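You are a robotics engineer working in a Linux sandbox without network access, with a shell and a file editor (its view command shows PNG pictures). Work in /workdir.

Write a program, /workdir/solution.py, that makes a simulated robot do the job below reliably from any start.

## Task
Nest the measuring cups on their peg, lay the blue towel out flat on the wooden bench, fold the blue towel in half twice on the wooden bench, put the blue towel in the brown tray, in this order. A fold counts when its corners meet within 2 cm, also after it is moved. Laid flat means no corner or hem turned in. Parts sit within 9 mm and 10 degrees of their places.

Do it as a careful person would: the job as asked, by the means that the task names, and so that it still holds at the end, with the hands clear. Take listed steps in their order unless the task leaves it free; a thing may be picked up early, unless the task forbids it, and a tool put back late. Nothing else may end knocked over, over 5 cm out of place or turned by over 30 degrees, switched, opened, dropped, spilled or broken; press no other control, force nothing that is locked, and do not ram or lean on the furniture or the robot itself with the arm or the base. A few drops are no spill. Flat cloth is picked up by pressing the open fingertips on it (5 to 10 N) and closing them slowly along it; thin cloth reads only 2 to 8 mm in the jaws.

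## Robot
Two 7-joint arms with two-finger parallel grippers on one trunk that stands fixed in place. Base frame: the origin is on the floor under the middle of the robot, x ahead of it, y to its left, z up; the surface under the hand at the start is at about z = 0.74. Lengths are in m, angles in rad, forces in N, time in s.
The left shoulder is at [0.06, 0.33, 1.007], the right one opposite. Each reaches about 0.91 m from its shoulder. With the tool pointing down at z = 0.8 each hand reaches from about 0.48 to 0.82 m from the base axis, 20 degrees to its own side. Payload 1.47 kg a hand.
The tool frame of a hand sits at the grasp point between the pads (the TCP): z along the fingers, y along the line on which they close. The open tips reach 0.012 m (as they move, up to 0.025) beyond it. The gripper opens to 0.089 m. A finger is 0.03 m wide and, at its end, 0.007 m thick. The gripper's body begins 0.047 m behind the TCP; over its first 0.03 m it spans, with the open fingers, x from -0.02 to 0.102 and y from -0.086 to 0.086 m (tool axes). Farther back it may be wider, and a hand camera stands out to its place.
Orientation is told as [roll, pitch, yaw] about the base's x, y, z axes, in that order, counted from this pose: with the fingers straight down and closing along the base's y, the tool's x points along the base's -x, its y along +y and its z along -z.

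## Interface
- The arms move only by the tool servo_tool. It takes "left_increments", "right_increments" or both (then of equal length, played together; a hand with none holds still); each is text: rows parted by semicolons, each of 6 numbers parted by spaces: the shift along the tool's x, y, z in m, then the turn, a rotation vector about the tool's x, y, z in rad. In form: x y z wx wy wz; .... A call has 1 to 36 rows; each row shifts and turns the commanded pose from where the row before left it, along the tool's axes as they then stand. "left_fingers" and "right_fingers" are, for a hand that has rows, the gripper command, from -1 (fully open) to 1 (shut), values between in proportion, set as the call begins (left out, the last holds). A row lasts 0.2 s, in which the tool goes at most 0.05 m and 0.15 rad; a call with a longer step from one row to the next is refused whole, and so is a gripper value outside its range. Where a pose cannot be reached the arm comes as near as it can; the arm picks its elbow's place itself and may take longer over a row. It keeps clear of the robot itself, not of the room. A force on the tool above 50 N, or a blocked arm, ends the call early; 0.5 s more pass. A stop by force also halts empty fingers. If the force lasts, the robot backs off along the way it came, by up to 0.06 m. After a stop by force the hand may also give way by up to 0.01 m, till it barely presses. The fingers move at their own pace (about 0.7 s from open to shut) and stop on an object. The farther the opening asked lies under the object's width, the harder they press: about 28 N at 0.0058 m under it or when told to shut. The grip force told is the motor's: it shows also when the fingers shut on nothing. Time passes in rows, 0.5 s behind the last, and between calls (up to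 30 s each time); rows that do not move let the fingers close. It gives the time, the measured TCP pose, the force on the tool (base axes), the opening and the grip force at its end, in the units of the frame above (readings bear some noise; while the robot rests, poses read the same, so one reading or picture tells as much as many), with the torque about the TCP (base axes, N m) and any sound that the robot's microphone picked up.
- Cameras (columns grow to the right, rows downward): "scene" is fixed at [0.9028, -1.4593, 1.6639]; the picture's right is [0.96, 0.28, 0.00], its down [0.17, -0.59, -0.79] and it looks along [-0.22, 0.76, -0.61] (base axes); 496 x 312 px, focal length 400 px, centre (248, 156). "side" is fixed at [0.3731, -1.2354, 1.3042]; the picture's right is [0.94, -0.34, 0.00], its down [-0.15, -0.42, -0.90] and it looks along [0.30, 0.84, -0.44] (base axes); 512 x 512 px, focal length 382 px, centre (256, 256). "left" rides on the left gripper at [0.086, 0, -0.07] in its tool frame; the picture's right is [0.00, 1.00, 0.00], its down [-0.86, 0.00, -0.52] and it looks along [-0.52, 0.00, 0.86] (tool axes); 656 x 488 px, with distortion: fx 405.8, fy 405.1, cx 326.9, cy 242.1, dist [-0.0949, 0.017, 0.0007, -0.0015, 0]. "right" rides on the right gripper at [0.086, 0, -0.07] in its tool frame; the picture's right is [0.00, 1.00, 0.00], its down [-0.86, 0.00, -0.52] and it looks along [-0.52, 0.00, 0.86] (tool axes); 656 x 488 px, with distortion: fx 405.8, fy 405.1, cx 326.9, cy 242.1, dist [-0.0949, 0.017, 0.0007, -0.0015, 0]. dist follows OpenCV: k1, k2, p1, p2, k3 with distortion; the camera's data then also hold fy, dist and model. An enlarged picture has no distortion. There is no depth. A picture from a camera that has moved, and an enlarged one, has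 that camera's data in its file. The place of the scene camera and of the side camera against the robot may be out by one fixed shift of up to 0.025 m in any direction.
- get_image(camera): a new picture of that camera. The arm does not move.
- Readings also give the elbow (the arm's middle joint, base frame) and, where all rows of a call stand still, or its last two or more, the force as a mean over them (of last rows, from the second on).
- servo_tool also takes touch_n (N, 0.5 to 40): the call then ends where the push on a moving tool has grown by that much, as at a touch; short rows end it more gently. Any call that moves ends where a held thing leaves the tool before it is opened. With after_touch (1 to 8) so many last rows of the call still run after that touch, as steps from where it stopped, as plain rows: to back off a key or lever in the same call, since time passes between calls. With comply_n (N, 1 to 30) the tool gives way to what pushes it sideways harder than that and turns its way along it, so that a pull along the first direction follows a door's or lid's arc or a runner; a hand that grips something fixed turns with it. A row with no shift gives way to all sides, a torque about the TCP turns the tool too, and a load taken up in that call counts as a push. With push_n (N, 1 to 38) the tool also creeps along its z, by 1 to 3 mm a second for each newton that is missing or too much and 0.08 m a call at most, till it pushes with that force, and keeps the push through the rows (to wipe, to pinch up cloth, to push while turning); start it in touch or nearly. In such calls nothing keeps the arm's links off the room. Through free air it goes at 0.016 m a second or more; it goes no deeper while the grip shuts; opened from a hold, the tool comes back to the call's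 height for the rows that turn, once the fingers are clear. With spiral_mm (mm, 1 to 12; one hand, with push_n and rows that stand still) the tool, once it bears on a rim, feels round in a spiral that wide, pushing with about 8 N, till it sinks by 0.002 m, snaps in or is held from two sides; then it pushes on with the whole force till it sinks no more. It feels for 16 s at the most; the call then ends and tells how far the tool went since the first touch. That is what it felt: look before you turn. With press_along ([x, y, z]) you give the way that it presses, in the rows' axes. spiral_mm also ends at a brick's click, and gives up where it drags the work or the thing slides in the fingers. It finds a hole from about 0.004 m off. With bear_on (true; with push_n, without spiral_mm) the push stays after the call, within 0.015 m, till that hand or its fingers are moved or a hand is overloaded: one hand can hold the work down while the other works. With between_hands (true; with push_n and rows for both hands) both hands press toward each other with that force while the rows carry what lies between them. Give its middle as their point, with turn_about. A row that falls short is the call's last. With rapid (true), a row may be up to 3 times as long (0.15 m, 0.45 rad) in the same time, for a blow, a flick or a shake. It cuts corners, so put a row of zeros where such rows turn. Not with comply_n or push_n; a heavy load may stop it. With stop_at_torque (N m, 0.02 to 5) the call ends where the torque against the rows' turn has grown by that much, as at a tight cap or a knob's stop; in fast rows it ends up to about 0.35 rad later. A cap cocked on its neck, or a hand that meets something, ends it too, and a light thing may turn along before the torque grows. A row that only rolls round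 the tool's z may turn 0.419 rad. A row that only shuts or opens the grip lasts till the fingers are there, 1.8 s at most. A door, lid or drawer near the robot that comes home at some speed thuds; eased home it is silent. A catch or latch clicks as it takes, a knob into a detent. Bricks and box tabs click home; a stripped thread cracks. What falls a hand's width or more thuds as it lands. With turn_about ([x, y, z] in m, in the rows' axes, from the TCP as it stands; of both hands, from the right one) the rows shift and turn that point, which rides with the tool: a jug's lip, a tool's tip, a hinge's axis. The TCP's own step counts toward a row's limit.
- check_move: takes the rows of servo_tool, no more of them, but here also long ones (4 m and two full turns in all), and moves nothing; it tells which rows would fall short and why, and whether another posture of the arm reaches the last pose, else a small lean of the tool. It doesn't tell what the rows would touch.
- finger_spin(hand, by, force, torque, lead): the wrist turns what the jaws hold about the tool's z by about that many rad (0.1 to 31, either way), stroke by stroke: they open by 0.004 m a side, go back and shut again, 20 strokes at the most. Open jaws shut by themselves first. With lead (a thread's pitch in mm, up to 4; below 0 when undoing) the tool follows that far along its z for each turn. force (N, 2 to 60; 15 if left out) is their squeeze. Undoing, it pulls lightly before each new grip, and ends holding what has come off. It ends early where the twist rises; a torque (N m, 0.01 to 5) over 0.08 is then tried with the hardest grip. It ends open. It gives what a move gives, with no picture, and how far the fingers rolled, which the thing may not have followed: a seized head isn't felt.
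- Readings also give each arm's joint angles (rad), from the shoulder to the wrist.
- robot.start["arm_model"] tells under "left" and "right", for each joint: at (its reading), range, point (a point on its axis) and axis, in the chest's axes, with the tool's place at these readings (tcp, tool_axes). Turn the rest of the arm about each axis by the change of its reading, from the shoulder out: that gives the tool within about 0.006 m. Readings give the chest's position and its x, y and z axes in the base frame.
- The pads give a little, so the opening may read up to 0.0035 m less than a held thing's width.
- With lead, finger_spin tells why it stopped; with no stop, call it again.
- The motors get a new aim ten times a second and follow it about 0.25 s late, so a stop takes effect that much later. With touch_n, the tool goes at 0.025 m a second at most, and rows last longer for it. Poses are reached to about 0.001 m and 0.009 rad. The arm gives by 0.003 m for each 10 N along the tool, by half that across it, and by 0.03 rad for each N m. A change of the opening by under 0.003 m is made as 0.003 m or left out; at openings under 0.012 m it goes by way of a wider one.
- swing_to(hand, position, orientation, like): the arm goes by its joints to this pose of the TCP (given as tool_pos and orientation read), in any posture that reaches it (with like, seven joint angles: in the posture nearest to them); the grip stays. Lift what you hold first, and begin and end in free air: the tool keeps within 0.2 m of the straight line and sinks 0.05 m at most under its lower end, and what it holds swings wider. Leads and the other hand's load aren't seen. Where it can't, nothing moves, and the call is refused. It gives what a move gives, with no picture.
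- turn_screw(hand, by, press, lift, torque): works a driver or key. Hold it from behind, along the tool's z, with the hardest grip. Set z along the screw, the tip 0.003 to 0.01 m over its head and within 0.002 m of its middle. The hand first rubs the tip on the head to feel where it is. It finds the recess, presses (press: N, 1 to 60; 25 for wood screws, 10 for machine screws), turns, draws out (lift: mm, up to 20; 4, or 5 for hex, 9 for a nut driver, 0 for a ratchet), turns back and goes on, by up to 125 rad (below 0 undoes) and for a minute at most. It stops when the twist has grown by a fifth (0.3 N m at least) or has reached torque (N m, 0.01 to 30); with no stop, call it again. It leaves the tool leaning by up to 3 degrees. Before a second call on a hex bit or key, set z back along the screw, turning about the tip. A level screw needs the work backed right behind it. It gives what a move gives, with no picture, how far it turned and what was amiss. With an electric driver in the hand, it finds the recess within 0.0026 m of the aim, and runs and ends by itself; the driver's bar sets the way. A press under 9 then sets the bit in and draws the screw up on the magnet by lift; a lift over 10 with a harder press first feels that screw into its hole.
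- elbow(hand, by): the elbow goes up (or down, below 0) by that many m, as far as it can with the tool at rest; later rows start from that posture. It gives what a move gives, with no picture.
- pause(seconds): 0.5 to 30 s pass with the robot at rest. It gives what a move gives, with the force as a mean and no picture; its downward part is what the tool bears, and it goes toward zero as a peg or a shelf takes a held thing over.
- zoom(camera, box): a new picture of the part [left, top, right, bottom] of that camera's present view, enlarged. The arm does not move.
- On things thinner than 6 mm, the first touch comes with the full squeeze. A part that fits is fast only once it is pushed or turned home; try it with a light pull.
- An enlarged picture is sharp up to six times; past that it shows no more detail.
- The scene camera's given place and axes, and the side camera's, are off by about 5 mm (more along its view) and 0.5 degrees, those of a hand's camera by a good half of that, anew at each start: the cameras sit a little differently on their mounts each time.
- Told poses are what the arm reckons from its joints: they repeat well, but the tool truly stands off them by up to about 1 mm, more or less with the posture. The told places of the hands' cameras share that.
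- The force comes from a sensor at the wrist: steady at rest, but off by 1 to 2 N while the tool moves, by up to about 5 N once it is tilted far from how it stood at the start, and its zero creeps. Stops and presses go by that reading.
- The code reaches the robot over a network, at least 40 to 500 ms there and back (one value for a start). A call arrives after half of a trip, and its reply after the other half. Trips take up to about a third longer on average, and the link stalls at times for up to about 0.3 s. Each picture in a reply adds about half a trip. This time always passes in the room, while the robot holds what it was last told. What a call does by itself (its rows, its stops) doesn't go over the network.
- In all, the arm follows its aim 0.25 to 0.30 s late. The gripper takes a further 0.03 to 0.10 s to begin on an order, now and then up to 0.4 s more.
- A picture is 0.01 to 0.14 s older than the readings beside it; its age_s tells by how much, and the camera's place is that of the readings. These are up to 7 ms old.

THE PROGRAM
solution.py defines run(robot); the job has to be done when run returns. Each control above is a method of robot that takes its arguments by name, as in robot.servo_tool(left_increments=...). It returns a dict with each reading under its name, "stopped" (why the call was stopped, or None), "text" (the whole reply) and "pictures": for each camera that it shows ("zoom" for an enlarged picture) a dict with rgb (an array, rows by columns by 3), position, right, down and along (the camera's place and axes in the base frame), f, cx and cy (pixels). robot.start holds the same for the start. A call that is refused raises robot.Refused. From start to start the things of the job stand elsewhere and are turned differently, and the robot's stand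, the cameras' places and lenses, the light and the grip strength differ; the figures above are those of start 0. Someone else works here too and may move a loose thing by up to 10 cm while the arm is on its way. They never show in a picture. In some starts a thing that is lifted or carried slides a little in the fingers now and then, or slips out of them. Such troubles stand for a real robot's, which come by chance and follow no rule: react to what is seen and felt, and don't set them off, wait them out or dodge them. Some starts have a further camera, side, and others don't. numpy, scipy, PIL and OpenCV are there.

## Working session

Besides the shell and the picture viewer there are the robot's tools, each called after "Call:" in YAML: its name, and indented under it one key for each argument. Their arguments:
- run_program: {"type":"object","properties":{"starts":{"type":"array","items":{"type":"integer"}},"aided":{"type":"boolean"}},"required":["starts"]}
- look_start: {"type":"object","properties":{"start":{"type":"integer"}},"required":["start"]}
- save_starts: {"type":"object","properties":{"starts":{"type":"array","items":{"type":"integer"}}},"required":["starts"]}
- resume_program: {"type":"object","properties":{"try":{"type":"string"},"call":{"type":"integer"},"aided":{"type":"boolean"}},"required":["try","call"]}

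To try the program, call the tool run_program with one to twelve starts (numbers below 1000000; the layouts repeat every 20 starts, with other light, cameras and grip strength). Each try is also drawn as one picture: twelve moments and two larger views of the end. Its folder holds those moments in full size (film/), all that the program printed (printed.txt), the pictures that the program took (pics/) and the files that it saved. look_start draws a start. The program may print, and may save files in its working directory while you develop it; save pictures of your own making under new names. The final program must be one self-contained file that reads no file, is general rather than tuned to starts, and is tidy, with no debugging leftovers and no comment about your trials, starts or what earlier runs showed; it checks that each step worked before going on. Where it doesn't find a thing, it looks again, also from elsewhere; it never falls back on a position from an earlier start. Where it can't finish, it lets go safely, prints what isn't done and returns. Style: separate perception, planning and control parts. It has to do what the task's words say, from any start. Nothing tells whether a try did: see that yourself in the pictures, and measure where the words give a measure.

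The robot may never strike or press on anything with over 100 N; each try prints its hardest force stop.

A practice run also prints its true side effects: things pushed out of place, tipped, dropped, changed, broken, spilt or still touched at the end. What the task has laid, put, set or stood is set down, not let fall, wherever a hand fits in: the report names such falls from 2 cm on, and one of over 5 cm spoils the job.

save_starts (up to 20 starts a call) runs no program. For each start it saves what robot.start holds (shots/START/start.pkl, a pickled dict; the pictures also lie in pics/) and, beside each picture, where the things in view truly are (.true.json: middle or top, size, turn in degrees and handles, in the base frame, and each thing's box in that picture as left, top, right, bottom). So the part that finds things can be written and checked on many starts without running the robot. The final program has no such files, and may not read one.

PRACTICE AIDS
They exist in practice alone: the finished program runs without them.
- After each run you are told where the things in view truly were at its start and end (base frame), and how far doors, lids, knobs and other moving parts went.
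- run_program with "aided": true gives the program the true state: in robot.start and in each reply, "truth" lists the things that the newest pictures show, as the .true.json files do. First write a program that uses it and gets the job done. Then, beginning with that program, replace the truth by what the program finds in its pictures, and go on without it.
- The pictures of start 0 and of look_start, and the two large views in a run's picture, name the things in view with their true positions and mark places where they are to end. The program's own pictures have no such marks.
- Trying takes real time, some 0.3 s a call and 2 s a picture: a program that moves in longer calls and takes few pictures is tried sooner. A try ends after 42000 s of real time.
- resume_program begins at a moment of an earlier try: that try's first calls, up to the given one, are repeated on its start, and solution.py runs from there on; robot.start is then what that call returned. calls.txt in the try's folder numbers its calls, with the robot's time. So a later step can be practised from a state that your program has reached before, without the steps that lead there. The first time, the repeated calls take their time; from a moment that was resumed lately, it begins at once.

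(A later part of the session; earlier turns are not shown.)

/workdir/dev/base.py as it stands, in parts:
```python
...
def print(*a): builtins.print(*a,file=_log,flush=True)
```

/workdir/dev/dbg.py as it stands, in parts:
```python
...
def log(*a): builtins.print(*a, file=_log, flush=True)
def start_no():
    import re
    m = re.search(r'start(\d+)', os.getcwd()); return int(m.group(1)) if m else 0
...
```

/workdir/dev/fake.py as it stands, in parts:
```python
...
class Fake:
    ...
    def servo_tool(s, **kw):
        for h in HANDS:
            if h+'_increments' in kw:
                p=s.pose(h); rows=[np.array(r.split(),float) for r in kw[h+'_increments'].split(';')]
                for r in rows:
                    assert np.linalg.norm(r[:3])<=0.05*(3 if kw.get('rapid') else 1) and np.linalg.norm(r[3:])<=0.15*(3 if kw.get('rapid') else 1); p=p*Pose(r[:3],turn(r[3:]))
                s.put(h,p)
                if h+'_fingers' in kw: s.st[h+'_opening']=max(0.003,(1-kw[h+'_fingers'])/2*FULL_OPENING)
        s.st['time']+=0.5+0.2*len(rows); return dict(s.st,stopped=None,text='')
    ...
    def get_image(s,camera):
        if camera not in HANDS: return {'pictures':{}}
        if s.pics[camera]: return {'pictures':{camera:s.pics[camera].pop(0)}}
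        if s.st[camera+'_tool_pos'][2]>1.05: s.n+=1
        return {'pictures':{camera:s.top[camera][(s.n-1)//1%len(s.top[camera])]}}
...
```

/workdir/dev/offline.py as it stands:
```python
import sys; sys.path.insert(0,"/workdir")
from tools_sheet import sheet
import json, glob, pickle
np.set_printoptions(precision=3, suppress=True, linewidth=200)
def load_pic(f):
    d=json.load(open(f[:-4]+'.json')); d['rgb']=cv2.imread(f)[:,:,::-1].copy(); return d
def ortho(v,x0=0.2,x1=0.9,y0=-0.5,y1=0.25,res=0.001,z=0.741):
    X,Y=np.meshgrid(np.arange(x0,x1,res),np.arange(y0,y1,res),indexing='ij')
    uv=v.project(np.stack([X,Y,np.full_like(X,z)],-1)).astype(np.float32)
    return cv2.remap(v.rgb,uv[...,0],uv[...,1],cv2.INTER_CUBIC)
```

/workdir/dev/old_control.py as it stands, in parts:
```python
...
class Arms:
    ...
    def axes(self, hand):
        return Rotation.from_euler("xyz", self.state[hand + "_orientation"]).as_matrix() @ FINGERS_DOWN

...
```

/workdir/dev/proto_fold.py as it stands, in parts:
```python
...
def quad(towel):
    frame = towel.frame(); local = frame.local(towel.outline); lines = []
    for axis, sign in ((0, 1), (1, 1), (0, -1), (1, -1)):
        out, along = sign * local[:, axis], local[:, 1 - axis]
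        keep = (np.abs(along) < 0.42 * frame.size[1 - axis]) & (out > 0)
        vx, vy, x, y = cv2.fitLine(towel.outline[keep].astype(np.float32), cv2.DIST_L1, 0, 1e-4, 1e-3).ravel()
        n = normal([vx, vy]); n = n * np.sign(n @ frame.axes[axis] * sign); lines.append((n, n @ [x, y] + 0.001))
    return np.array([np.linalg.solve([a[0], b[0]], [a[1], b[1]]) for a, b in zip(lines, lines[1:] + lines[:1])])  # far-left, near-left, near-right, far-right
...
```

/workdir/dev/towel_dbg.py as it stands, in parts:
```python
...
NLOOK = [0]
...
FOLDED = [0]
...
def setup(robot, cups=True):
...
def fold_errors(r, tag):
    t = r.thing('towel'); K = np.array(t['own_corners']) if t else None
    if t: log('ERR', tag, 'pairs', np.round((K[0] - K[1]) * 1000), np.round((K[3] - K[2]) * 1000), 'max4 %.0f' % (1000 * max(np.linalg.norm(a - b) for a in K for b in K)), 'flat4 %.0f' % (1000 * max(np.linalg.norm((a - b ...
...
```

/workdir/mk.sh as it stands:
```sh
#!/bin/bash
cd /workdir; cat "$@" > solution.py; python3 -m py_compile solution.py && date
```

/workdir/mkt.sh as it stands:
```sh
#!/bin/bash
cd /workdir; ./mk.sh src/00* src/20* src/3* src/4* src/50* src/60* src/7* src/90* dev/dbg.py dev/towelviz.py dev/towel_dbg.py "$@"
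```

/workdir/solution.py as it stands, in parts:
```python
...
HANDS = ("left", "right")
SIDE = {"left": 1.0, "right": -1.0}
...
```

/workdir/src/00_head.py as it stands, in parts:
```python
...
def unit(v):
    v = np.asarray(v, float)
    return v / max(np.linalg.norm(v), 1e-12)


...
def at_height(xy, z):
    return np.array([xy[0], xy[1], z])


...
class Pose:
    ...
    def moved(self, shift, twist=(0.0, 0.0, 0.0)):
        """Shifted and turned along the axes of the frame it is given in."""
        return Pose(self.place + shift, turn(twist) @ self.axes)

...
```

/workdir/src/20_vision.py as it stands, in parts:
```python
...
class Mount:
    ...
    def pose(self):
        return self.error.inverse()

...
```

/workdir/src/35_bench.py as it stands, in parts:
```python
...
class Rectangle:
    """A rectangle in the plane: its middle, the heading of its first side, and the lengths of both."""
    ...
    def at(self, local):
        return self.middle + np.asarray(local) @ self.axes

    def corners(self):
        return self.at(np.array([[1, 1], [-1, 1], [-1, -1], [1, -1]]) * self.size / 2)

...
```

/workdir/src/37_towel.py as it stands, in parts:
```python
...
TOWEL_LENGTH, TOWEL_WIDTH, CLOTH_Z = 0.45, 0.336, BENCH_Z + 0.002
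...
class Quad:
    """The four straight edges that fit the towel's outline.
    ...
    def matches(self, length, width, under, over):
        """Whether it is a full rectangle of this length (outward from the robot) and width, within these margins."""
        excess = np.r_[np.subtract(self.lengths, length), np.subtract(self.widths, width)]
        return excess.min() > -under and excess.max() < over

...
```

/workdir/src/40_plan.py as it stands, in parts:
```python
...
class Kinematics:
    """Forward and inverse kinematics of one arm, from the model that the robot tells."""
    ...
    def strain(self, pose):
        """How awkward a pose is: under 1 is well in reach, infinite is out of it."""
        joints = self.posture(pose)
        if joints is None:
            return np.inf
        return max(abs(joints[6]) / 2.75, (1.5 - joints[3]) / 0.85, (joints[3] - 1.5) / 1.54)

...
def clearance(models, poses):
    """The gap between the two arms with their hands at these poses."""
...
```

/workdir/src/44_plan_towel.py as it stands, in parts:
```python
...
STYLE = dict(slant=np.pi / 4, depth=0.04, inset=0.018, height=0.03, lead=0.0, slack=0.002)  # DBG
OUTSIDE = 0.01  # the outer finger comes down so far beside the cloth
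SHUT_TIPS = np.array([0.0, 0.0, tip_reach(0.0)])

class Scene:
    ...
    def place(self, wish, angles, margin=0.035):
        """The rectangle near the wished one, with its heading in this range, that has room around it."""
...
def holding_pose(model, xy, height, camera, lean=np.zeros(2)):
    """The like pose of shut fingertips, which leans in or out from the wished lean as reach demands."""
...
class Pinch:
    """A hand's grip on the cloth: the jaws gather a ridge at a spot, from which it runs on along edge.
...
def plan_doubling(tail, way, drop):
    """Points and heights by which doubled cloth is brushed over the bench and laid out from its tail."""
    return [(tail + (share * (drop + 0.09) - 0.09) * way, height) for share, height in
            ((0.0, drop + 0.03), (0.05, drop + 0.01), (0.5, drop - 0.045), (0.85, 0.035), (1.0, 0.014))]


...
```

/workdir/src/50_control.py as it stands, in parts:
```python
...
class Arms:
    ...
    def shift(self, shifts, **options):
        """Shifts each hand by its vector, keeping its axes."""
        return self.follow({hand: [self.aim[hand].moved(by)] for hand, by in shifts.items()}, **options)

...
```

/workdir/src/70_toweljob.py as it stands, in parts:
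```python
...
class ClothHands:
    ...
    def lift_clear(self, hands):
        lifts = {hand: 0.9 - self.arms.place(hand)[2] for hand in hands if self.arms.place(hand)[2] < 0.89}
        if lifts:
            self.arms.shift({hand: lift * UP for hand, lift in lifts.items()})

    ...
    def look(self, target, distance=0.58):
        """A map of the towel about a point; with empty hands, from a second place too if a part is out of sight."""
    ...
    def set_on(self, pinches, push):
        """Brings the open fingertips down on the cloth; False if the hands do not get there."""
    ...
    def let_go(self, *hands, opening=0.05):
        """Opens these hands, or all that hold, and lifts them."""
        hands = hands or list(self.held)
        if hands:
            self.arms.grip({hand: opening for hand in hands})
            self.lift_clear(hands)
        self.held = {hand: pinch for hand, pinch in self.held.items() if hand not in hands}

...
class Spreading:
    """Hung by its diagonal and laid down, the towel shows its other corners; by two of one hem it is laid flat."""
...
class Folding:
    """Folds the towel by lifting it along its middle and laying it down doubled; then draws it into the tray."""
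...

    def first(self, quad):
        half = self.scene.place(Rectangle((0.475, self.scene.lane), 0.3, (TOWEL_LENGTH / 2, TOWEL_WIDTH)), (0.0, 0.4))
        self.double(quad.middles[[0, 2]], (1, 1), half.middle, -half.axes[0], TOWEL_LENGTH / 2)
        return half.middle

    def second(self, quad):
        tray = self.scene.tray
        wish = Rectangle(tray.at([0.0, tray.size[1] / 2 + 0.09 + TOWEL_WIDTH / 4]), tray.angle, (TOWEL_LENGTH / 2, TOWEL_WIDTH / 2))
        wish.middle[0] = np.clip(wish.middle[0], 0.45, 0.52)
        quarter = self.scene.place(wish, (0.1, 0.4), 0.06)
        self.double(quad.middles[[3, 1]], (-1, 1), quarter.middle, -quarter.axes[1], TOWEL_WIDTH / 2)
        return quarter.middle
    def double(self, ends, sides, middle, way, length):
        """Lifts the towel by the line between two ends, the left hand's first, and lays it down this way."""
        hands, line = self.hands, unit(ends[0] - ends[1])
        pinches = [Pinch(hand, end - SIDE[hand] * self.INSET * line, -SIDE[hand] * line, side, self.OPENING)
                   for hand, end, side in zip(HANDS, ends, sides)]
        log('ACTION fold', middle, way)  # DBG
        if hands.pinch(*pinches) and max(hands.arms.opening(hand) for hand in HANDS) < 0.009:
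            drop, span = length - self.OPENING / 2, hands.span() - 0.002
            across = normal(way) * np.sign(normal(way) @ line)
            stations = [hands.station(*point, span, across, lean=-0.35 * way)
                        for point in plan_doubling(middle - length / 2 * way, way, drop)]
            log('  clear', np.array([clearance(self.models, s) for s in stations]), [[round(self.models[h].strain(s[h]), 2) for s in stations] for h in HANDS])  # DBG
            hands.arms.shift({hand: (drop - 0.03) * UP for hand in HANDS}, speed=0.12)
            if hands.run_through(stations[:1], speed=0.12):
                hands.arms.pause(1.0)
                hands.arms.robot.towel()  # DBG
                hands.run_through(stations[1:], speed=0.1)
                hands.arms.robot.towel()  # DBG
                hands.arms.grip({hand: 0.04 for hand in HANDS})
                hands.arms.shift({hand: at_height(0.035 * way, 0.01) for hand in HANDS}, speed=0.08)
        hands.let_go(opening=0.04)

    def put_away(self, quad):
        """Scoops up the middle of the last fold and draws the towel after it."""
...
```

```bash
cd /workdir; cat > tmp/t3.py <<'EOF'
__name__='x'
exec(open('/workdir/dev/test_rect.py').read())
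first=pickle.load(open('/workdir/shots/1/start.pkl','rb')); M={h:Kinematics(first,h) for h in HANDS}
for x in (0.44,0.48,0.52):
  for a in (0.1,0.3,0.5,0.7):
    out=[]
    for y in (-0.15,-0.1,-0.05,0.0,0.05):
        q=Rectangle((x,y),a,(.225,.168)); r,way,L,span,sides,line=(q,-q.axes[1],.168,.185,(-1,1),q.axes[0])
        st=[{h:holding_pose(M[h],xy+SIDE[h]*line*span/2,z,-SIDE[h]*line*sd,-0.35*way) for h,sd in zip(HANDS,sides)} for xy,z in plan_doubling(r.middle-L/2*way,way,L-.025)]
        out.append('cl %.3f str %.2f lean %s'%(min(clearance(M,x) for x in st),max(M[h].strain(x[h]) for x in st for h in HANDS),np.array([-st[-1][h].axes[:2,2]@way for h in HANDS]).round(2)))
    print(x,a,' | '.join(out))
EOF
python3 tmp/t3.py
```

```text
0.44 0.1 cl 0.008 str 0.84 lean [0.11 0.34] | cl 0.018 str 0.87 lean [0.23 0.34] | cl 0.023 str 0.95 lean [0.34 0.34] | cl 0.013 str 0.73 lean [0.34 0.34] | cl 0.002 str 0.67 lean [0.34 0.34]
0.44 0.3 cl 0.012 str 0.79 lean [0.08 0.34] | cl 0.020 str 0.85 lean [0.22 0.34] | cl 0.026 str 0.73 lean [0.3  0.34] | cl 0.030 str 0.69 lean [0.34 0.34] | cl 0.028 str 0.64 lean [0.34 0.34]
0.44 0.5 cl 0.018 str 0.89 lean [0.11 0.34] | cl 0.022 str 0.75 lean [0.21 0.34] | cl 0.030 str 0.91 lean [0.34 0.34] | cl 0.030 str 0.63 lean [0.34 0.34] | cl 0.030 str 0.58 lean [0.34 0.34]
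0.44 0.7 cl 0.024 str 0.92 lean [0.15 0.34] | cl 0.026 str 0.81 lean [0.25 0.34] | cl 0.030 str 0.74 lean [0.34 0.34] | cl 0.030 str 0.58 lean [0.34 0.34] | cl 0.030 str 0.52 lean [0.34 0.34]
0.48 0.1 cl 0.000 str 0.78 lean [0.04 0.34] | cl 0.010 str 0.85 lean [0.16 0.34] | cl 0.016 str 0.94 lean [0.27 0.34] | cl 0.006 str 0.81 lean [0.34 0.34] | cl -0.005 str 0.61 lean [0.34 0.34]
0.48 0.3 cl 0.006 str 0.81 lean [-0.    0.34] | cl 0.013 str 0.85 lean [0.14 0.34] | cl 0.019 str 0.73 lean [0.22 0.34] | cl 0.030 str 0.91 lean [0.34 0.34] | cl 0.024 str 0.56 lean [0.34 0.34]
0.48 0.5 cl 0.014 str 0.89 lean [0.02 0.34] | cl 0.016 str 0.76 lean [0.12 0.34] | cl 0.023 str 0.96 lean [0.26 0.34] | cl 0.030 str 0.90 lean [0.34 0.34] | cl 0.030 str 0.50 lean [0.34 0.34]
0.48 0.7 cl 0.021 str 0.94 lean [0.05 0.34] | cl 0.022 str 0.84 lean [0.15 0.34] | cl 0.025 str 0.79 lean [0.25 0.34] | cl 0.030 str 0.78 lean [0.34 0.34] | cl 0.030 str 0.45 lean [0.34 0.34]
0.52 0.1 cl -0.007 str 0.80 lean [-0.03  0.34] | cl 0.001 str 0.92 lean [0.1  0.34] | cl 0.008 str 0.75 lean [0.18 0.34] | cl -0.001 str 0.94 lean [0.28 0.34] | cl -0.011 str 0.78 lean [0.34 0.34]
0.52 0.3 cl 0.000 str 0.82 lean [-0.08  0.34] | cl 0.006 str 0.87 lean [0.06 0.34] | cl 0.011 str 0.76 lean [0.15 0.34] | cl 0.018 str 0.73 lean [0.23 0.34] | cl 0.018 str 0.96 lean [0.34 0.34]
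0.52 0.5 cl 0.010 str 0.93 lean [-0.07  0.34] | cl 0.011 str 0.81 lean [0.03 0.34] | cl 0.014 str 0.74 lean [0.13 0.34] | cl 0.019 str 0.72 lean [0.22 0.34] | cl 0.026 str 0.74 lean [0.3  0.34]
0.52 0.7 cl 0.018 str 0.87 lean [-0.09  0.34] | cl 0.018 str 0.90 lean [0.06 0.34] | cl 0.020 str 0.87 lean [0.16 0.34] | cl 0.024 str 0.89 lean [0.25 0.34] | cl 0.026 str 0.70 lean [0.3  0.34]
```

```bash
cd /workdir; python3 - <<'EOF'
p='/workdir/src/70_toweljob.py'; s=open(p).read()
a=s.index("    def first(self, quad):"); b=s.index("        hands, line = self.hands")
s=s[:a]+'''    def first(self, quad):
        zone = self.scene.place(Rectangle((0.52, self.scene.lane), 0.3, (TOWEL_LENGTH / 2 + BRUSH, TOWEL_WIDTH)), (0.0, 0.4))
        return self.double(quad.middles[[0, 2]], (1, 1), zone.at([-BRUSH / 2, 0.0]), -zone.axes[0], TOWEL_LENGTH / 2)

    def second(self, quad):
        zone = self.scene.place(Rectangle((0.43, 0.0), 0.45, (TOWEL_LENGTH / 2, TOWEL_WIDTH / 2 + BRUSH)), (0.2, 0.6), 0.02)
        return self.double(quad.middles[[3, 1]], (-1, 1), zone.at([0.0, -BRUSH / 2]), -zone.axes[1], TOWEL_WIDTH / 2)

    def double(self, ends, sides, middle, way, length):
        """Lifts the towel by the line between two ends, the left hand's first, and lays it down this way."""
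'''+s[b:]
s=s.replace('''        hands.let_go(opening=0.04)
''','''        hands.let_go(opening=0.04)
        return middle
''')
open(p,'w').write(s)
p='/workdir/src/44_plan_towel.py'; s=open(p).read()
s=s.replace("(share * (drop + 0.09) - 0.09)","(share * (drop + BRUSH) - BRUSH)")
s=s.replace("SHUT_TIPS =","BRUSH = 0.09  # so far the hanging ends are brushed over the bench before a fold is laid\nSHUT_TIPS =")
open(p,'w').write(s)
EOF
cat > dev/run_t3.py <<'EOF'
D = np.pi / 4
STYLES = [dict(slant=D, depth=0.04, height=0.03, lead=0.0), dict(slant=0, depth=0.04, height=0.04, lead=0.0), dict(slant=0, depth=0.022, height=0.014, lead=-0.3),
          dict(slant=D, depth=0.03, height=0.015, lead=0.0), dict(slant=2 * D, depth=0.035, height=0.025, lead=0.0), dict(slant=0, depth=0.04, height=0.025, lead=0.5),
          dict(slant=D, depth=0.045, height=0.008, lead=0.0)]
def order_pairs(job, pairs):
    last = getattr(job, 'last', None)
    return sorted(pairs, key=lambda p: -p[0].place[0] * last[1][0]) if last and all(c.gap < 0.018 for p in pairs for c in p) else pairs
def close_shots(hands, tag):
    for h in HANDS: hands.arms.robot.get_image(camera=h)
def is_flat(q): return q.matches(TOWEL_LENGTH, TOWEL_WIDTH, 0.011, 0.02) and q.gaps.max() < 0.012
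def press_drag(hands, q, body):
    ends = q.corners[[0, 3] if body[0] > 0 else [1, 2]]; u = unit(ends[0] - ends[1])
    P = [Pinch(h, e - 0.04 * body - SIDE[h] * 0.035 * u, -SIDE[h] * u, 1, 0.01) for h, e in zip(HANDS, ends)]
    if max(hands.models[p.hand].strain(p.pose.moved(at_height(0.05 * body, 0))) for p in P) > 1: return False
    log('ACTION pressdrag')
    if hands.set_on(P, 5): hands.arms.shift({h: at_height(0.05 * body, 0) for h in HANDS}, speed=0.05, push_n=5)
    hands.lift_clear(HANDS); hands.held = {}
    return True
def run(robot):
    r, arms, eyes, hands = setup(robot)
    spreading, folding, t0, k, bed = Spreading(hands), Folding(hands), r.t, start_no() * 2, hands.scene.bed
    was = None
    while r.t < t0 + 640:
        towel = hands.look(bed.middle); q = Quad(towel); big = towel.area > 0.88 * 0.1512
        if getattr(spreading, 'last', None) is not was:
            was = spreading.last; log('RESULT', STYLE, was, 'flat', is_flat(q), 'look', NLOOK[0])
            if big and not is_flat(q) and k % 2 and r.t < t0 + 500 and press_drag(hands, q, was[1]):
                towel = hands.look(bed.middle); q = Quad(towel); log('RESULT drag flat', is_flat(q), 'look', NLOOK[0])
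        if r.t > t0 + 500 and is_flat(q): break
        STYLE.update(STYLES[k % 7] if big and r.t < t0 + 500 else STYLES[0]); k += big
        spreading.step(towel)
    else:
        towel = hands.look(bed.middle); q = Quad(towel)
    FOLDED[0] = 1
    if towel.area > 0.14:
        for tag, step, area in (('fold1', folding.first, 0.09), ('fold2', folding.second, 0.05), ('tray', folding.put_away, 0.05)):
            towel = hands.look(step(q), 0.45); fold_errors(r, tag); q = Quad(towel)
            if not 0.7 * area < towel.area < area: break
EOF
./mkt.sh dev/run_t3.py; ls runs/016_start5/pics | tail -30; grep -n "LOOK" runs/016_start5/log.txt | cut -c1-100
```

```text
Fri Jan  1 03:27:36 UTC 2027
198_right.json
198_right.png
207_scene.json
207_scene.png
212_right.json
212_right.png
215_left.json
215_left.png
216_right.json
216_right.png
224_scene.json
224_scene.png
229_right.json
229_right.png
232_left.json
232_left.png
233_right.json
233_right.png
241_scene.json
241_scene.png
246_right.json
246_right.png
249_left.json
249_left.png
250_right.json
250_right.png
257_left.json
257_left.png
258_right.json
258_right.png
166:LOOK 1 call 114 t=174 held {} area 0.044 open 0.29 [] [[0.532, -0.132, 0.741], [0.459, 0.016, 0.
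179:LOOK 2 call 123 t=189 held {} area 0.045 open 0.3 [] [[0.532, -0.132, 0.741], [0.46, 0.015, 0.74
194:LOOK 3 call 134 t=216 held {'right': None} area 0.044 open 0.29 [('0.86', 'white true#0 err [-3.
215:LOOK 4 call 149 t=252 held {'left': 'white'} area 0.058 open 0.42 [('0.99', 'white true#3 err [-
237:LOOK 5 call 164 t=287 held {} area 0.147 open 0.96 [('0.98', 'blue true#1 err [0. 1.] z0.741'), 
262:LOOK 6 call 180 t=326 held {} area 0.149 open 0.98 [('0.98', 'white true#3 err [-4. -6.] z0.752'
287:LOOK 7 call 196 t=360 held {} area 0.144 open 0.94 [('0.97', 'blue true#2 err [7. 1.] z0.754'), 
312:LOOK 8 call 212 t=400 held {} area 0.149 open 0.99 [('0.97', 'white true#3 err [-1. -3.] z0.747'
```

```bash
cd /workdir; ls runs/016_start5/pics/*_[lr]*.png | tr '\n' ' ' | sed 's#runs/016_start5/pics/##g'; echo; sed -i "s/r, arms, eyes, hands = setup(robot)/r, arms, eyes, hands = setup(robot, not hasattr(robot, 'put'))/" dev/run_t3.py; ./mkt.sh dev/run_t3.py; P=016_start5/pics; time python3 dev/fake.py 016_start5 $P/114_right.png $P/134_left.png $P/149_right.png $P/212_right.png $P/212_right.png 2>&1 | tail -20; grep -vE "^#" tmp/fake_start1/log.txt | cut -c1-220 | head -60
```

```text
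000_left.png 000_right.png 001_left.png 002_right.png 004_left.png 005_right.png 008_left.png 009_right.png 011_left.png 012_right.png 016_left.png 020_left.png 025_left.png 028_left.png 030_left.png 035_left.png 037_left.png 040_left.png 047_left.png 049_left.png 053_left.png 058_left.png 061_left.png 063_left.png 070_left.png 073_left.png 076_left.png 081_left.png 084_left.png 086_left.png 094_left.png 096_left.png 099_left.png 108_left.png 110_left.png 113_left.png 119_left.png 123_left.png 126_left.png 128_left.png 135_left.png 137_right.png 147_right.png 160_left.png 163_left.png 178_right.png 180_right.png 194_right.png 197_left.png 198_right.png 212_right.png 215_left.png 216_right.png 229_right.png 232_left.png 233_right.png 246_right.png 249_left.png 250_right.png 257_left.png 258_right.png 
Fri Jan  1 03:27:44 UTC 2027
Traceback (most recent call last):
  File "/workdir/dev/fake.py", line 34, in <module>
    if sys.argv[1]!="x": run(Fake(sys.argv[1]))
                             ~~~~^^^^^^^^^^^^^
  File "/workdir/dev/fake.py", line 11, in __init__
    s.top = {h: [load_pic('/workdir/runs/'+f) for f in sys.argv[2:]] for h in HANDS}; s.n = 0
                 ~~~~~~~~^^^^^^^^^^^^^^^^^^^^
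  File "<string>", line 6, in load_pic
FileNotFoundError: [Errno 2] No such file or directory: '/workdir/runs/016_start5/pics/114_right.json'
real	0m1.164s
user	0m1.128s
sys	0m0.059s
```

```bash
cd /workdir; P=016_start5/pics; time python3 dev/fake.py 016_start5 $P/123_left.png $P/147_right.png $P/160_left.png $P/246_right.png $P/246_right.png $P/212_right.png 2>&1 | tail -20; grep -vE "^#" tmp/fake_start1/log.txt | cut -c1-220 | head -70; grep -vE "^#" tmp/fake_start1/log.txt | cut -c1-220 | tail -20
```

```text
Traceback (most recent call last):
  File "/workdir/dev/fake.py", line 34, in <module>
    if sys.argv[1]!="x": run(Fake(sys.argv[1]))
                         ~~~^^^^^^^^^^^^^^^^^^^
  File "<string>", line 2210, in run
  File "<string>", line 835, in __init__
AttributeError: 'TowelMap' object has no attribute 'outline'
SCENE edge 0.216 lane -0.089 [ 0.525 -0.089] 0.0
LOOK 1 call 13 t=14 held {} area 0.000 open None  None
SCENE edge 0.216 lane -0.089 [ 0.525 -0.089] 0.0
LOOK 1 call 13 t=14 held {} area 0.000 open None  None
real	0m5.610s
user	0m6.126s
sys	0m0.296s
```

```bash
cd /workdir; P=016_start5/pics; time python3 dev/fake.py 016_start5 $P/128_left.png $P/137_right.png $P/160_left.png $P/178_right.png $P/194_right.png $P/246_right.png $P/246_right.png $P/212_right.png 2>&1 | tail -20; grep -vE "^#" tmp/fake_start1/log.txt | cut -c1-220 | head -60; grep -vE "^#" tmp/fake_start1/log.txt | cut -c1-220 | tail -20
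```

```text
Traceback (most recent call last):
  File "/workdir/dev/fake.py", line 34, in <module>
    if sys.argv[1]!="x": run(Fake(sys.argv[1]))
                         ~~~^^^^^^^^^^^^^^^^^^^
  File "<string>", line 2210, in run
  File "<string>", line 835, in __init__
AttributeError: 'TowelMap' object has no attribute 'outline'
SCENE edge 0.216 lane -0.089 [ 0.525 -0.089] 0.0
LOOK 1 call 13 t=14 held {} area 0.000 open None  None
SCENE edge 0.216 lane -0.089 [ 0.525 -0.089] 0.0
LOOK 1 call 13 t=14 held {} area 0.000 open None  None
real	0m5.545s
user	0m6.054s
sys	0m0.308s
```

```bash
cd /workdir; grep -n "get_image\|LOOK" runs/016_start5/log.txt | cut -c1-60 | tail -42 | tr '\n' ';'; head -c 1500 runs/016_start5/calls.txt; ls runs/016_start5
```

```text
118:#82 get_image left;126:#89 get_image left;129:#91 get_image left;132:#93 get_image left;139:#98 get_image left;144:#102 get_image left;147:#104 get_image left;151:#106 get_image left;158:#112 get_image left;165:#114 get_image right;166:LOOK 1 call 114 t=174 held {} area 0.044 open 0.29 [] [[;178:#123 get_image right;179:LOOK 2 call 123 t=189 held {} area 0.045 open 0.3 [] [[0;193:#134 get_image left;194:LOOK 3 call 134 t=216 held {'right': None} area 0.044 op;197:#136 get_image left;208:#144 get_image scene;214:#149 get_image right;215:LOOK 4 call 149 t=252 held {'left': 'white'} area 0.058 ;218:#151 get_image right;230:#159 get_image scene;236:#164 get_image right;237:LOOK 5 call 164 t=287 held {} area 0.147 open 0.96 [('0.;241:#166 get_image left;243:#167 get_image right;255:#175 get_image scene;261:#180 get_image right;262:LOOK 6 call 180 t=326 held {} area 0.149 open 0.98 [('0.;266:#182 get_image left;268:#183 get_image right;280:#191 get_image scene;286:#196 get_image right;287:LOOK 7 call 196 t=360 held {}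 area 0.144 open 0.94 [('0.;291:#198 get_image left;293:#199 get_image right;305:#207 get_image scene;311:#212 get_image right;312:LOOK 8 call 212 t=400 held {} area 0.149 open 0.99 [('0.;317:#214 get_image left;319:#215 get_image right;328:#222 get_image left;330:#223 get_image right;1 0.1 s get_image
2 0.2 s get_image
3 3.4 s servo_tool
4 3.5 s get_image
5 3.6 s get_image
6 6.7 s servo_tool
7 6.8 s get_image
8 6.9 s get_image
9 10.1 s servo_tool
10 10.2 s get_image
11 10.3 s get_image
12 15.8 s servo_tool
13 17.7 s servo_tool
14 17.7 s get_image
15 23.4 s servo_tool
16 24.1 s servo_tool
17 24.2 s get_image
18 26.9 s servo_tool
19 28.4 s servo_tool
20 30.9 s servo_tool
21 31.0 s get_image
22 36.5 s servo_tool
23 36.6 s get_image
24 39.1 s servo_tool
25 39.1 s get_image
26 40.8 s servo_tool
27 42.4 s servo_tool
28 43.8 s servo_tool
29 43.9 s get_image
30 46.0 s servo_tool
31 46.0 s get_image
32 48.5 s servo_tool
33 48.6 s get_image
34 50.3 s servo_tool
35 52.1 s servo_tool
36 53.1 s servo_tool
37 54.1 s servo_tool
38 56.0 s servo_tool
39 56.1 s get_image
40 58.0 s servo_tool
41 58.0 s get_image
42 63.6 s servo_tool
43 64.4 s servo_tool
44 64.5 s get_image
45 67.2 s servo_tool
46 69.0 s servo_tool
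47 71.4 s servo_tool
48 71.5 s get_image
49 77.2 s servo_tool
50 77.3 s get_image
51 80.0 s servo_tool
52 80.1 s get_image
53 81.7 s servo_tool
54 83.2 s servo_tool
55 84.2 s servo_tool
56 85.2 s servo_tool
57 87.0 s servo_tool
58 87.1 s get_image
59 90.2 s servo_tool
60 90.2 s get_image
61 92.7 s servo_tool
62 93.7 s servo_tool
63 93.7 s get_image
64 96.5 s servo_tool
65 98.2 s servo_tool
66 101.4 s servo_tool
67 101.5 s get_image
68 105.8 s servo_tool
69 105.8 s get_image
70 108.0 s servo_tool
71 108.0 s get_image
72 109.7 s servo_tool
73 111.0 s servo_tool
74 1calls.txt
film
film.png
log.txt
map_01.png
map_02.png
map_03.png
map_04.png
map_05.png
map_06.png
map_07.png
map_08.png
pics
printed.txt
solution.py
```

```bash
cd /workdir; P=016_start5/pics; time python3 dev/fake.py 016_start5 $P/137_right.png $P/160_left.png $P/178_right.png $P/194_right.png $P/246_right.png $P/246_right.png $P/212_right.png 2>&1 | sort | uniq -c | tail -20; grep -vE "^#" tmp/fake_start1/log.txt | cut -c1-220 | head -60; grep -vE "^#" tmp/fake_start1/log.txt | cut -c1-220 | tail -20
```

```text
      1 OUT OF REACH right [ 0.732 -0.254  0.9  ] [-0.15   0.017 -0.988]
SCENE edge 0.216 lane -0.089 [ 0.525 -0.089] 0.0
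LOOK 1 call 13 t=14 held {} area 0.293 open None [] None
ACTION single (0.0, 'left', 1, '')
  PINCH {'left': 0.003}
LOOK 2 call 24 t=33 held {'left': None} area 0.277 open None [] None
ACTION tip (0.0, 'right', 1, '')
  PINCH {'right': 0.003}
  SPAN 0.53 of 0.53 [0. 0. 0.] [0. 0. 0.]
LOOK 3 call 38 t=56 held {'right': None} area 0.399 open None [('0.86', '')] None
ACTION neighbour None
LOOK 4 call 42 t=60 held {} area 0.974 open None [('0.98', ''), ('0.90', ''), ('0.92', ''), ('0.73', '')] None
  QUAD sides [0.438 0.319 0.457 0.34 ] gaps [4. 4. 6. 4.] len [452 438 442 446 446 448 450 452 452 451] wid [336 336 334 332 332 330 328 324 322 316]
ACTION pair [('left', 1, ''), ('right', 1, '')]
  PINCH {'left': 0.003, 'right': 0.003}
  SPREAD faces [np.float64(-1.0), np.float64(-1.0)] {'slant': 0, 'depth': 0.022, 'inset': 0.018, 'height': 0.014, 'lead': -0.3, 'slack': 0.002}
  SPAN 0.331 of 0.331 [0. 0. 0.] [0. 0. 0.]
LOOK 5 call 60 t=83 held {} area 0.986 open None [('0.99', ''), ('0.96', ''), ('0.80', '')] None
  QUAD sides [0.435 0.338 0.457 0.333] gaps [ 1. 11.  5.  5.] len [448 444 436 440 436 443 450 453 454 452] wid [329 333 334 334 336 336 338 336 336 334]
RESULT {'slant': 0, 'depth': 0.022, 'inset': 0.018, 'height': 0.014, 'lead': -0.3, 'slack': 0.002} ([np.float64(-1.0), np.float64(-1.0)], array([-1., -0.])) flat False look 5
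ACTION pressdrag
LOOK 6 call 67 t=95 held {} area 0.986 open None [('0.99', ''), ('0.96', ''), ('0.80', '')] None
  QUAD sides [0.435 0.338 0.457 0.333] gaps [ 1. 11.  5.  5.] len [448 444 436 440 436 443 450 453 454 452] wid [329 333 334 334 336 336 338 336 336 334]
RESULT drag flat False look 6
ACTION single (0.99, 'left', -1, '')
  PINCH {'left': 0.003}
LOOK 7 call 78 t=116 held {'left': 'white'} area 0.983 open None [('0.99', ''), ('0.99', '')] None
  QUAD sides [0.438 0.34  0.445 0.333] gaps [2. 3. 6. 9.] len [450 442 438 440 438 440 444 446 446 444] wid [328 334 336 336 340 338 338 336 336 336]
ACTION neighbour None
ACTION tip (0.99, 'right', 1, '')
  PINCH {'right': 0.003}
  SPAN 0.53 of 0.53 [0. 0. 0.] [0. 0. 0.]
LOOK 8 call 92 t=141 held {'right': 'white'} area 0.308 open None [] None
ACTION neighbour None
LOOK 9 call 98 t=147 held {} area 0.055 open None [] None
ACTION single (0.0, 'right', 1, '')
  PINCH {'right': 0.003}
LOOK 10 call 109 t=173 held {'right': None} area 1.005 open None [('0.97', ''), ('0.94', ''), ('0.85', ''), ('0.76', '')] None
  QUAD sides [0.443 0.324 0.466 0.344] gaps [3. 4. 7. 7.] len [460 446 448 452 454 456 458 458 458 458] wid [340 344 338 336 336 334 334 330 326 322]
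ACTION tip (0.76, 'left', 1, '')
  PINCH {'left': 0.003}
  SPAN 0.53 of 0.53 [0. 0. 0.] [0. 0. 0.]
LOOK 11 call 123 t=195 held {'left': 'white'} area 0.978 open None [('0.99', ''), ('0.97', ''), ('0.80', '')] None
  QUAD sides [0.431 0.339 0.459 0.333] gaps [22. 12.  5.  7.] len [448 444 436 439 436 443 450 453 454 452] wid [327 335 335 334 336 336 338 336 336 334]
ACTION neighbour None
LOOK 12 call 127 t=200 held {} area 0.986 open None [('0.99', ''), ('0.96', ''), ('0.80', '')] None
  QUAD sides [0.435 0.338 0.457 0.333] gaps [ 1. 11.  5.  5.] len [448 444 436 440 436 443 450 453 454 452] wid [329 333 334 334 336 336 338 336 336 334]
ACTION pair [('left', 1, ''), ('right', -1, '')]
  PINCH {'left': 0.003, 'right': 0.003}
  SPREAD faces [np.float64(1.0), np.float64(1.0)] {'slant': 1.5707963267948966, 'depth': 0.035, 'inset': 0.018, 'height': 0.025, 'lead': 0.0, 'slack': 0.002}
  SPAN 0.331 of 0.331 [0. 0. 0.] [0. 0. 0.]
LOOK 13 call 145 t=229 held {} area 0.983 open None [('0.99', ''), ('0.99', '')] None
  QUAD sides [0.438 0.34  0.445 0.333] gaps [2. 3. 6. 9.] len [450 442 438 440 438 440 444 446 446 444] wid [328 334 336 336 340 338 338 336 336 336]
RESULT {'slant': 1.5707963267948966, 'depth': 0.035, 'inset': 0.018, 'height': 0.025, 'lead': 0.0, 'slack': 0.002} ([np.float64(1.0), np.float64(1.0)], array([1., 0.])) flat False look 13
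ACTION single (0.99, 'left', 1, '')
  PINCH {'left': 0.003}
LOOK 14 call 156 t=248 held {'left': 'white'} area 0.293 open None [] None
ACTION neighbour None
ACTION tip (0.0, 'right', 1, '')
  PINCH {'right': 0.003}
  SPAN 0.53 of 0.53 [0. 0. 0.] [0. 0. 0.]
  PINCH {'left': 0.003}
LOOK 35 call 386 t=613 held {'left': None} area 0.277 open None [] None
ACTION tip (0.0, 'right', 1, '')
  PINCH {'right': 0.003}
  SPAN 0.53 of 0.53 [0. 0. 0.] [0. 0. 0.]
LOOK 36 call 400 t=635 held {'right': None} area 0.399 open None [('0.86', '')] None
ACTION neighbour None
LOOK 37 call 404 t=640 held {} area 0.974 open None [('0.98', ''), ('0.90', ''), ('0.92', ''), ('0.73', '')] None
  QUAD sides [0.438 0.319 0.457 0.34 ] gaps [4. 4. 6. 4.] len [452 438 442 446 446 448 450 452 452 451] wid [336 336 334 332 332 330 328 324 322 316]
ACTION pair [('left', 1, ''), ('right', 1, '')]
  PINCH {'left': 0.003, 'right': 0.003}
  SPREAD faces [np.float64(1.0), np.float64(1.0)] {'slant': 0.7853981633974483, 'depth': 0.04, 'inset': 0.018, 'height': 0.03, 'lead': 0.0, 'slack': 0.002}
  SPAN 0.331 of 0.331 [0. 0. 0.] [0. 0. 0.]
LOOK 38 call 422 t=666 held {} area 0.986 open None [('0.99', ''), ('0.96', ''), ('0.80', '')] None
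  QUAD sides [0.435 0.338 0.457 0.333] gaps [ 1. 11.  5.  5.] len [448 444 436 440 436 443 450 453 454 452] wid [329 333 334 334 336 336 338 336 336 334]
ACTION fold [ 0.477 -0.087] [-0.955 -0.296]
  PINCH {'left': 0.003, 'right': 0.003}
  clear [0.058 0.058 0.058 0.058 0.058] [[np.float64(0.25), np.float64(0.23), np.float64(0.48), np.float64(0.63), np.float64(0.65)], [np.float64(0.6), np.float64(0.6), np.float64(0.62), np.float64(0.79), np.float64(0.91)
LOOK 39 call 439 t=689 held {} area 0.986 open None  None
  QUAD sides [0.435 0.338 0.457 0.333] gaps [ 1. 11.  5.  5.] len [448 444 436 440 436 443 450 453 454 452] wid [329 333 334 334 336 336 338 336 336 334]
real	0m34.520s
user	0m34.759s
sys	0m0.592s
```

```bash
cd /workdir; ls runs/026_start5/pics/*right.png; cat > tmp/rt.py <<'EOF'
def run(robot):
    r, arms, eyes, hands = setup(robot, False); folding = Folding(hands); FOLDED[0] = 1
    q = Quad(hands.look(hands.scene.bed.middle)); q = Quad(hands.look(folding.second(q))); folding.put_away(q)
EOF
./mkt.sh tmp/rt.py; F=($(cd runs; ls 026_start5/pics/*right.png)); sed -i 's/max(0.003,/max(0.0035,/' dev/fake.py; python3 dev/fake.py 016_start5 ${F[1]} ${F[2]}; cut -c1-250 tmp/fake_start1/log.txt | tail -32; ./mkt.sh dev/run_t3.py
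```

```text
runs/026_start5/pics/271_right.png
runs/026_start5/pics/292_right.png
runs/026_start5/pics/303_right.png
runs/026_start5/pics/313_right.png
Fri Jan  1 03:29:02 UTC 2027
OUT OF REACH left [ 0.579 -0.093  0.79 ] [-0.106  0.283 -0.953]
OUT OF REACH left [ 0.579 -0.093  0.79 ] [-0.106  0.283 -0.953]
OUT OF REACH left [ 0.579 -0.093  0.9  ] [-0.106  0.283 -0.953]
#20 t=28.5 w=0 servo[5]  l [ 0.565 -0.124  0.905] [ 0.   -0.    2.75] F[0. 0. 0.] op0.0035/0 q[ 0.7  0.8  0.   1.  -0.   1.3  0.3] | r [ 0.385 -0.049  0.905] [-0.    0.    2.75] F[0. 0. 0.] op0.0035/0 q[ 0.7 -0.1  0.   2.3  0.   0.9  1.1]  
#21 t=31.6 w=0 servo[13]  l [0.468 0.149 0.939] [-0.35  0.   -2.71] F[0. 0. 0.] op0.0035/0 q[ 0.5  0.2 -0.   1.9 -0.2  1.4  1. ] | r [0.292 0.068 0.939] [-0.35  0.   -2.71] F[0. 0. 0.] op0.0035/0 q[ 0.9 -0.1  0.   2.3  0.4  0.8  0.2]  
#22 t=31.6 w=0 pause[] seconds=1.0 l [0.468 0.149 0.939] [-0.35  0.   -2.71] F[0. 0. 0.] op0.0035/0 q[ 0.5  0.2 -0.   1.9 -0.2  1.4  1. ] | r [0.292 0.068 0.939] [-0.35  0.   -2.71] F[0. 0. 0.] op0.0035/0 q[ 0.9 -0.1  0.   2.3  0.4  0.8  0.2]  
#23 get_image scene
#24 t=35.5 w=0 servo[17]  l [ 0.564 -0.062  0.78 ] [-0.31  0.02 -2.71] F[0. 0. 0.] op0.0035/0 q[ 0.7  1.1 -0.   0.9 -0.1  1.4  1.2] | r [ 0.39  -0.144  0.78 ] [-0.35  0.   -2.71] F[0. 0. 0.] op0.0035/0 q[ 0.3  0.1  0.1  2.5  0.6  0.6 -0.6]  
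#25 get_image scene
#26 t=36.2 w=0 servo[1] left_fin=0.1 right_fi=0.1 l [ 0.564 -0.062  0.78 ] [-0.31  0.02 -2.71] F[0. 0. 0.] op0.0400/0 q[ 0.7  1.1 -0.   0.9 -0.1  1.4  1.2] | r [ 0.39  -0.144  0.78 ] [-0.35  0.   -2.71] F[0. 0. 0.] op0.0400/0 q[ 0.3  0.1  0.1  2.5  0
#27 t=37.3 w=0 servo[3]  l [ 0.579 -0.093  0.79 ] [-0.31  0.02 -2.71] F[0. 0. 0.] op0.0400/0 q[ 0.7  1.1 -0.   0.9 -0.1  1.4  1.2] | r [ 0.404 -0.175  0.79 ] [-0.35  0.   -2.71] F[0. 0. 0.] op0.0400/0 q[ 0.2  0.1  0.1  2.5  0.6  0.7 -0.6]  
#28 t=38.0 w=0 servo[1] left_fin=0.1 right_fi=0.1 l [ 0.579 -0.093  0.79 ] [-0.31  0.02 -2.71] F[0. 0. 0.] op0.0400/0 q[ 0.7  1.1 -0.   0.9 -0.1  1.4  1.2] | r [ 0.404 -0.175  0.79 ] [-0.35  0.   -2.71] F[0. 0. 0.] op0.0400/0 q[ 0.2  0.1  0.1  2.5  0
#29 t=39.1 w=0 servo[3]  l [ 0.579 -0.093  0.9  ] [-0.31  0.02 -2.71] F[0. 0. 0.] op0.0400/0 q[ 0.7  1.1 -0.   0.9 -0.1  1.4  1.2] | r [ 0.404 -0.175  0.9  ] [-0.35  0.   -2.71] F[0. 0. 0.] op0.0400/0 q[ 0.2 -0.2  0.   2.4  0.4  1.  -0.4]  
#30 t=42.0 w=0 servo[12] left_fin=-1.0 l [0.36 0.4  1.08] [-0.    0.   -3.14] F[0. 0. 0.] op0.0888/0 q[-0.2 -0.6 -0.   2.2  0.   1.5 -0.2]  
#31 t=44.9 w=0 servo[12] right_fi=-1.0 r [ 0.449 -0.093  1.223] [-0.    0.37 -1.57] F[0. 0. 0.] op0.0888/0 q[ 0.3 -0.1  0.   1.5  0.3  1.6 -1.2]  
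#32 get_image right
#33 t=46.6 w=0 servo[6] right_fi=-1.0 left_fin=-1.0 l [0.36 0.4  1.08] [-0.    0.   -3.14] F[0. 0. 0.] op0.0888/0 q[-0.2 -0.6 -0.   2.2  0.   1.5 -0.2] | r [ 0.471 -0.15   1.223] [-0.    0.37 -1.57] F[0. 0. 0.] op0.0888/0 q[ 0.2 -0.1  0.   1.5  0.4  
#34 get_image right
LOOK 2 call 34 t=47 held {} area 0.227 open None  None
  QUAD sides [0.132 0.194 0.317 0.161] gaps [ 7.  1. 69. 14.] len [223 233 230 237 239 238 240 241 239 231] wid [158 137 150 162 164 157 165 170 157 121]
ACTION carry [ 0.416 -0.145] [-0.356 -0.934]
#35 t=50.7 w=0 servo[18] right_fi=-0.01 l [0.36 0.4  1.08] [-0.    0.   -3.14] F[0. 0. 0.] op0.0888/0 q[-0.2 -0.6 -0.   2.2  0.   1.5 -0.2] | r [ 0.414 -0.15   0.879] [-0.22  0.    2.78] F[0. 0. 0.] op0.0450/0 q[ 0.4 -0.2  0.   2.6  0.3  0.6  0.6]  
#36 t=52.2 w=0 servo[5]  r [ 0.414 -0.15   0.777] [-0.22  0.    2.78] F[0. 0. 0.] op0.0450/0 q[0.4 0.1 0.1 2.6 0.5 0.3 0.4]  
#37 t=53.5 w=0 servo[4] push_n=5 right_fi=-0.01 r [ 0.414 -0.15   0.777] [-0.22  0.    2.78] F[0. 0. 0.] op0.0450/0 q[0.4 0.1 0.1 2.6 0.5 0.3 0.4]  
#38 t=54.2 w=0 servo[1] push_n=5 right_fi=0.32 r [ 0.417 -0.143  0.777] [-0.22  0.    2.78] F[0. 0. 0.] op0.0300/0 q[0.4 0.1 0.1 2.6 0.5 0.3 0.4]  
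#39 t=54.9 w=0 servo[1] push_n=5 right_fi=0.64 r [ 0.419 -0.137  0.777] [-0.22  0.    2.78] F[0. 0. 0.] op0.0160/0 q[0.4 0.1 0.1 2.6 0.5 0.3 0.4]  
#40 t=56.0 w=0 servo[3] push_n=5 right_fi=1.0 r [ 0.422 -0.129  0.777] [-0.22  0.    2.78] F[0. 0. 0.] op0.0035/0 q[0.4 0.1 0.1 2.6 0.5 0.3 0.4]  
#41 t=56.7 w=0 servo[1]  r [ 0.422 -0.129  0.797] [-0.22  0.    2.78] F[0. 0. 0.] op0.0035/0 q[0.4 0.1 0.1 2.6 0.4 0.4 0.5]  
  PINCH 0.0035
#42 t=63.4 w=0 servo[31]  r [ 0.394 -0.505  0.79 ] [-0.3   0.    3.12] F[0. 0. 0.] op0.0035/0 q[-0.7  0.1  0.1  2.4  0.4  0.8 -0.9]  
#43 get_image scene
#44 t=64.1 w=0 servo[1] right_fi=0.32 r [ 0.394 -0.505  0.79 ] [-0.3   0.    3.12] F[0. 0. 0.] op0.0300/0 q[-0.7  0.1  0.1  2.4  0.4  0.8 -0.9]  
#45 t=65.0 w=0 servo[2]  r [ 0.393 -0.517  0.805] [-0.3   0.    3.12] F[0. 0. 0.] op0.0300/0 q[-0.7  0.1  0.1  2.4  0.3  0.8 -0.9]  
#46 t=65.7 w=0 servo[1] right_fi=0.32 r [ 0.393 -0.517  0.805] [-0.3   0.    3.12] F[0. 0. 0.] op0.0300/0 q[-0.7  0.1  0.1  2.4  0.3  0.8 -0.9]  
#47 t=66.6 w=0 servo[2]  r [ 0.393 -0.517  0.9  ] [-0.3   0.    3.12] F[0. 0. 0.] op0.0300/0 q[-0.7 -0.1  0.   2.3  0.3  1.1 -0.8]  
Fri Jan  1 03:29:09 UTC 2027
```

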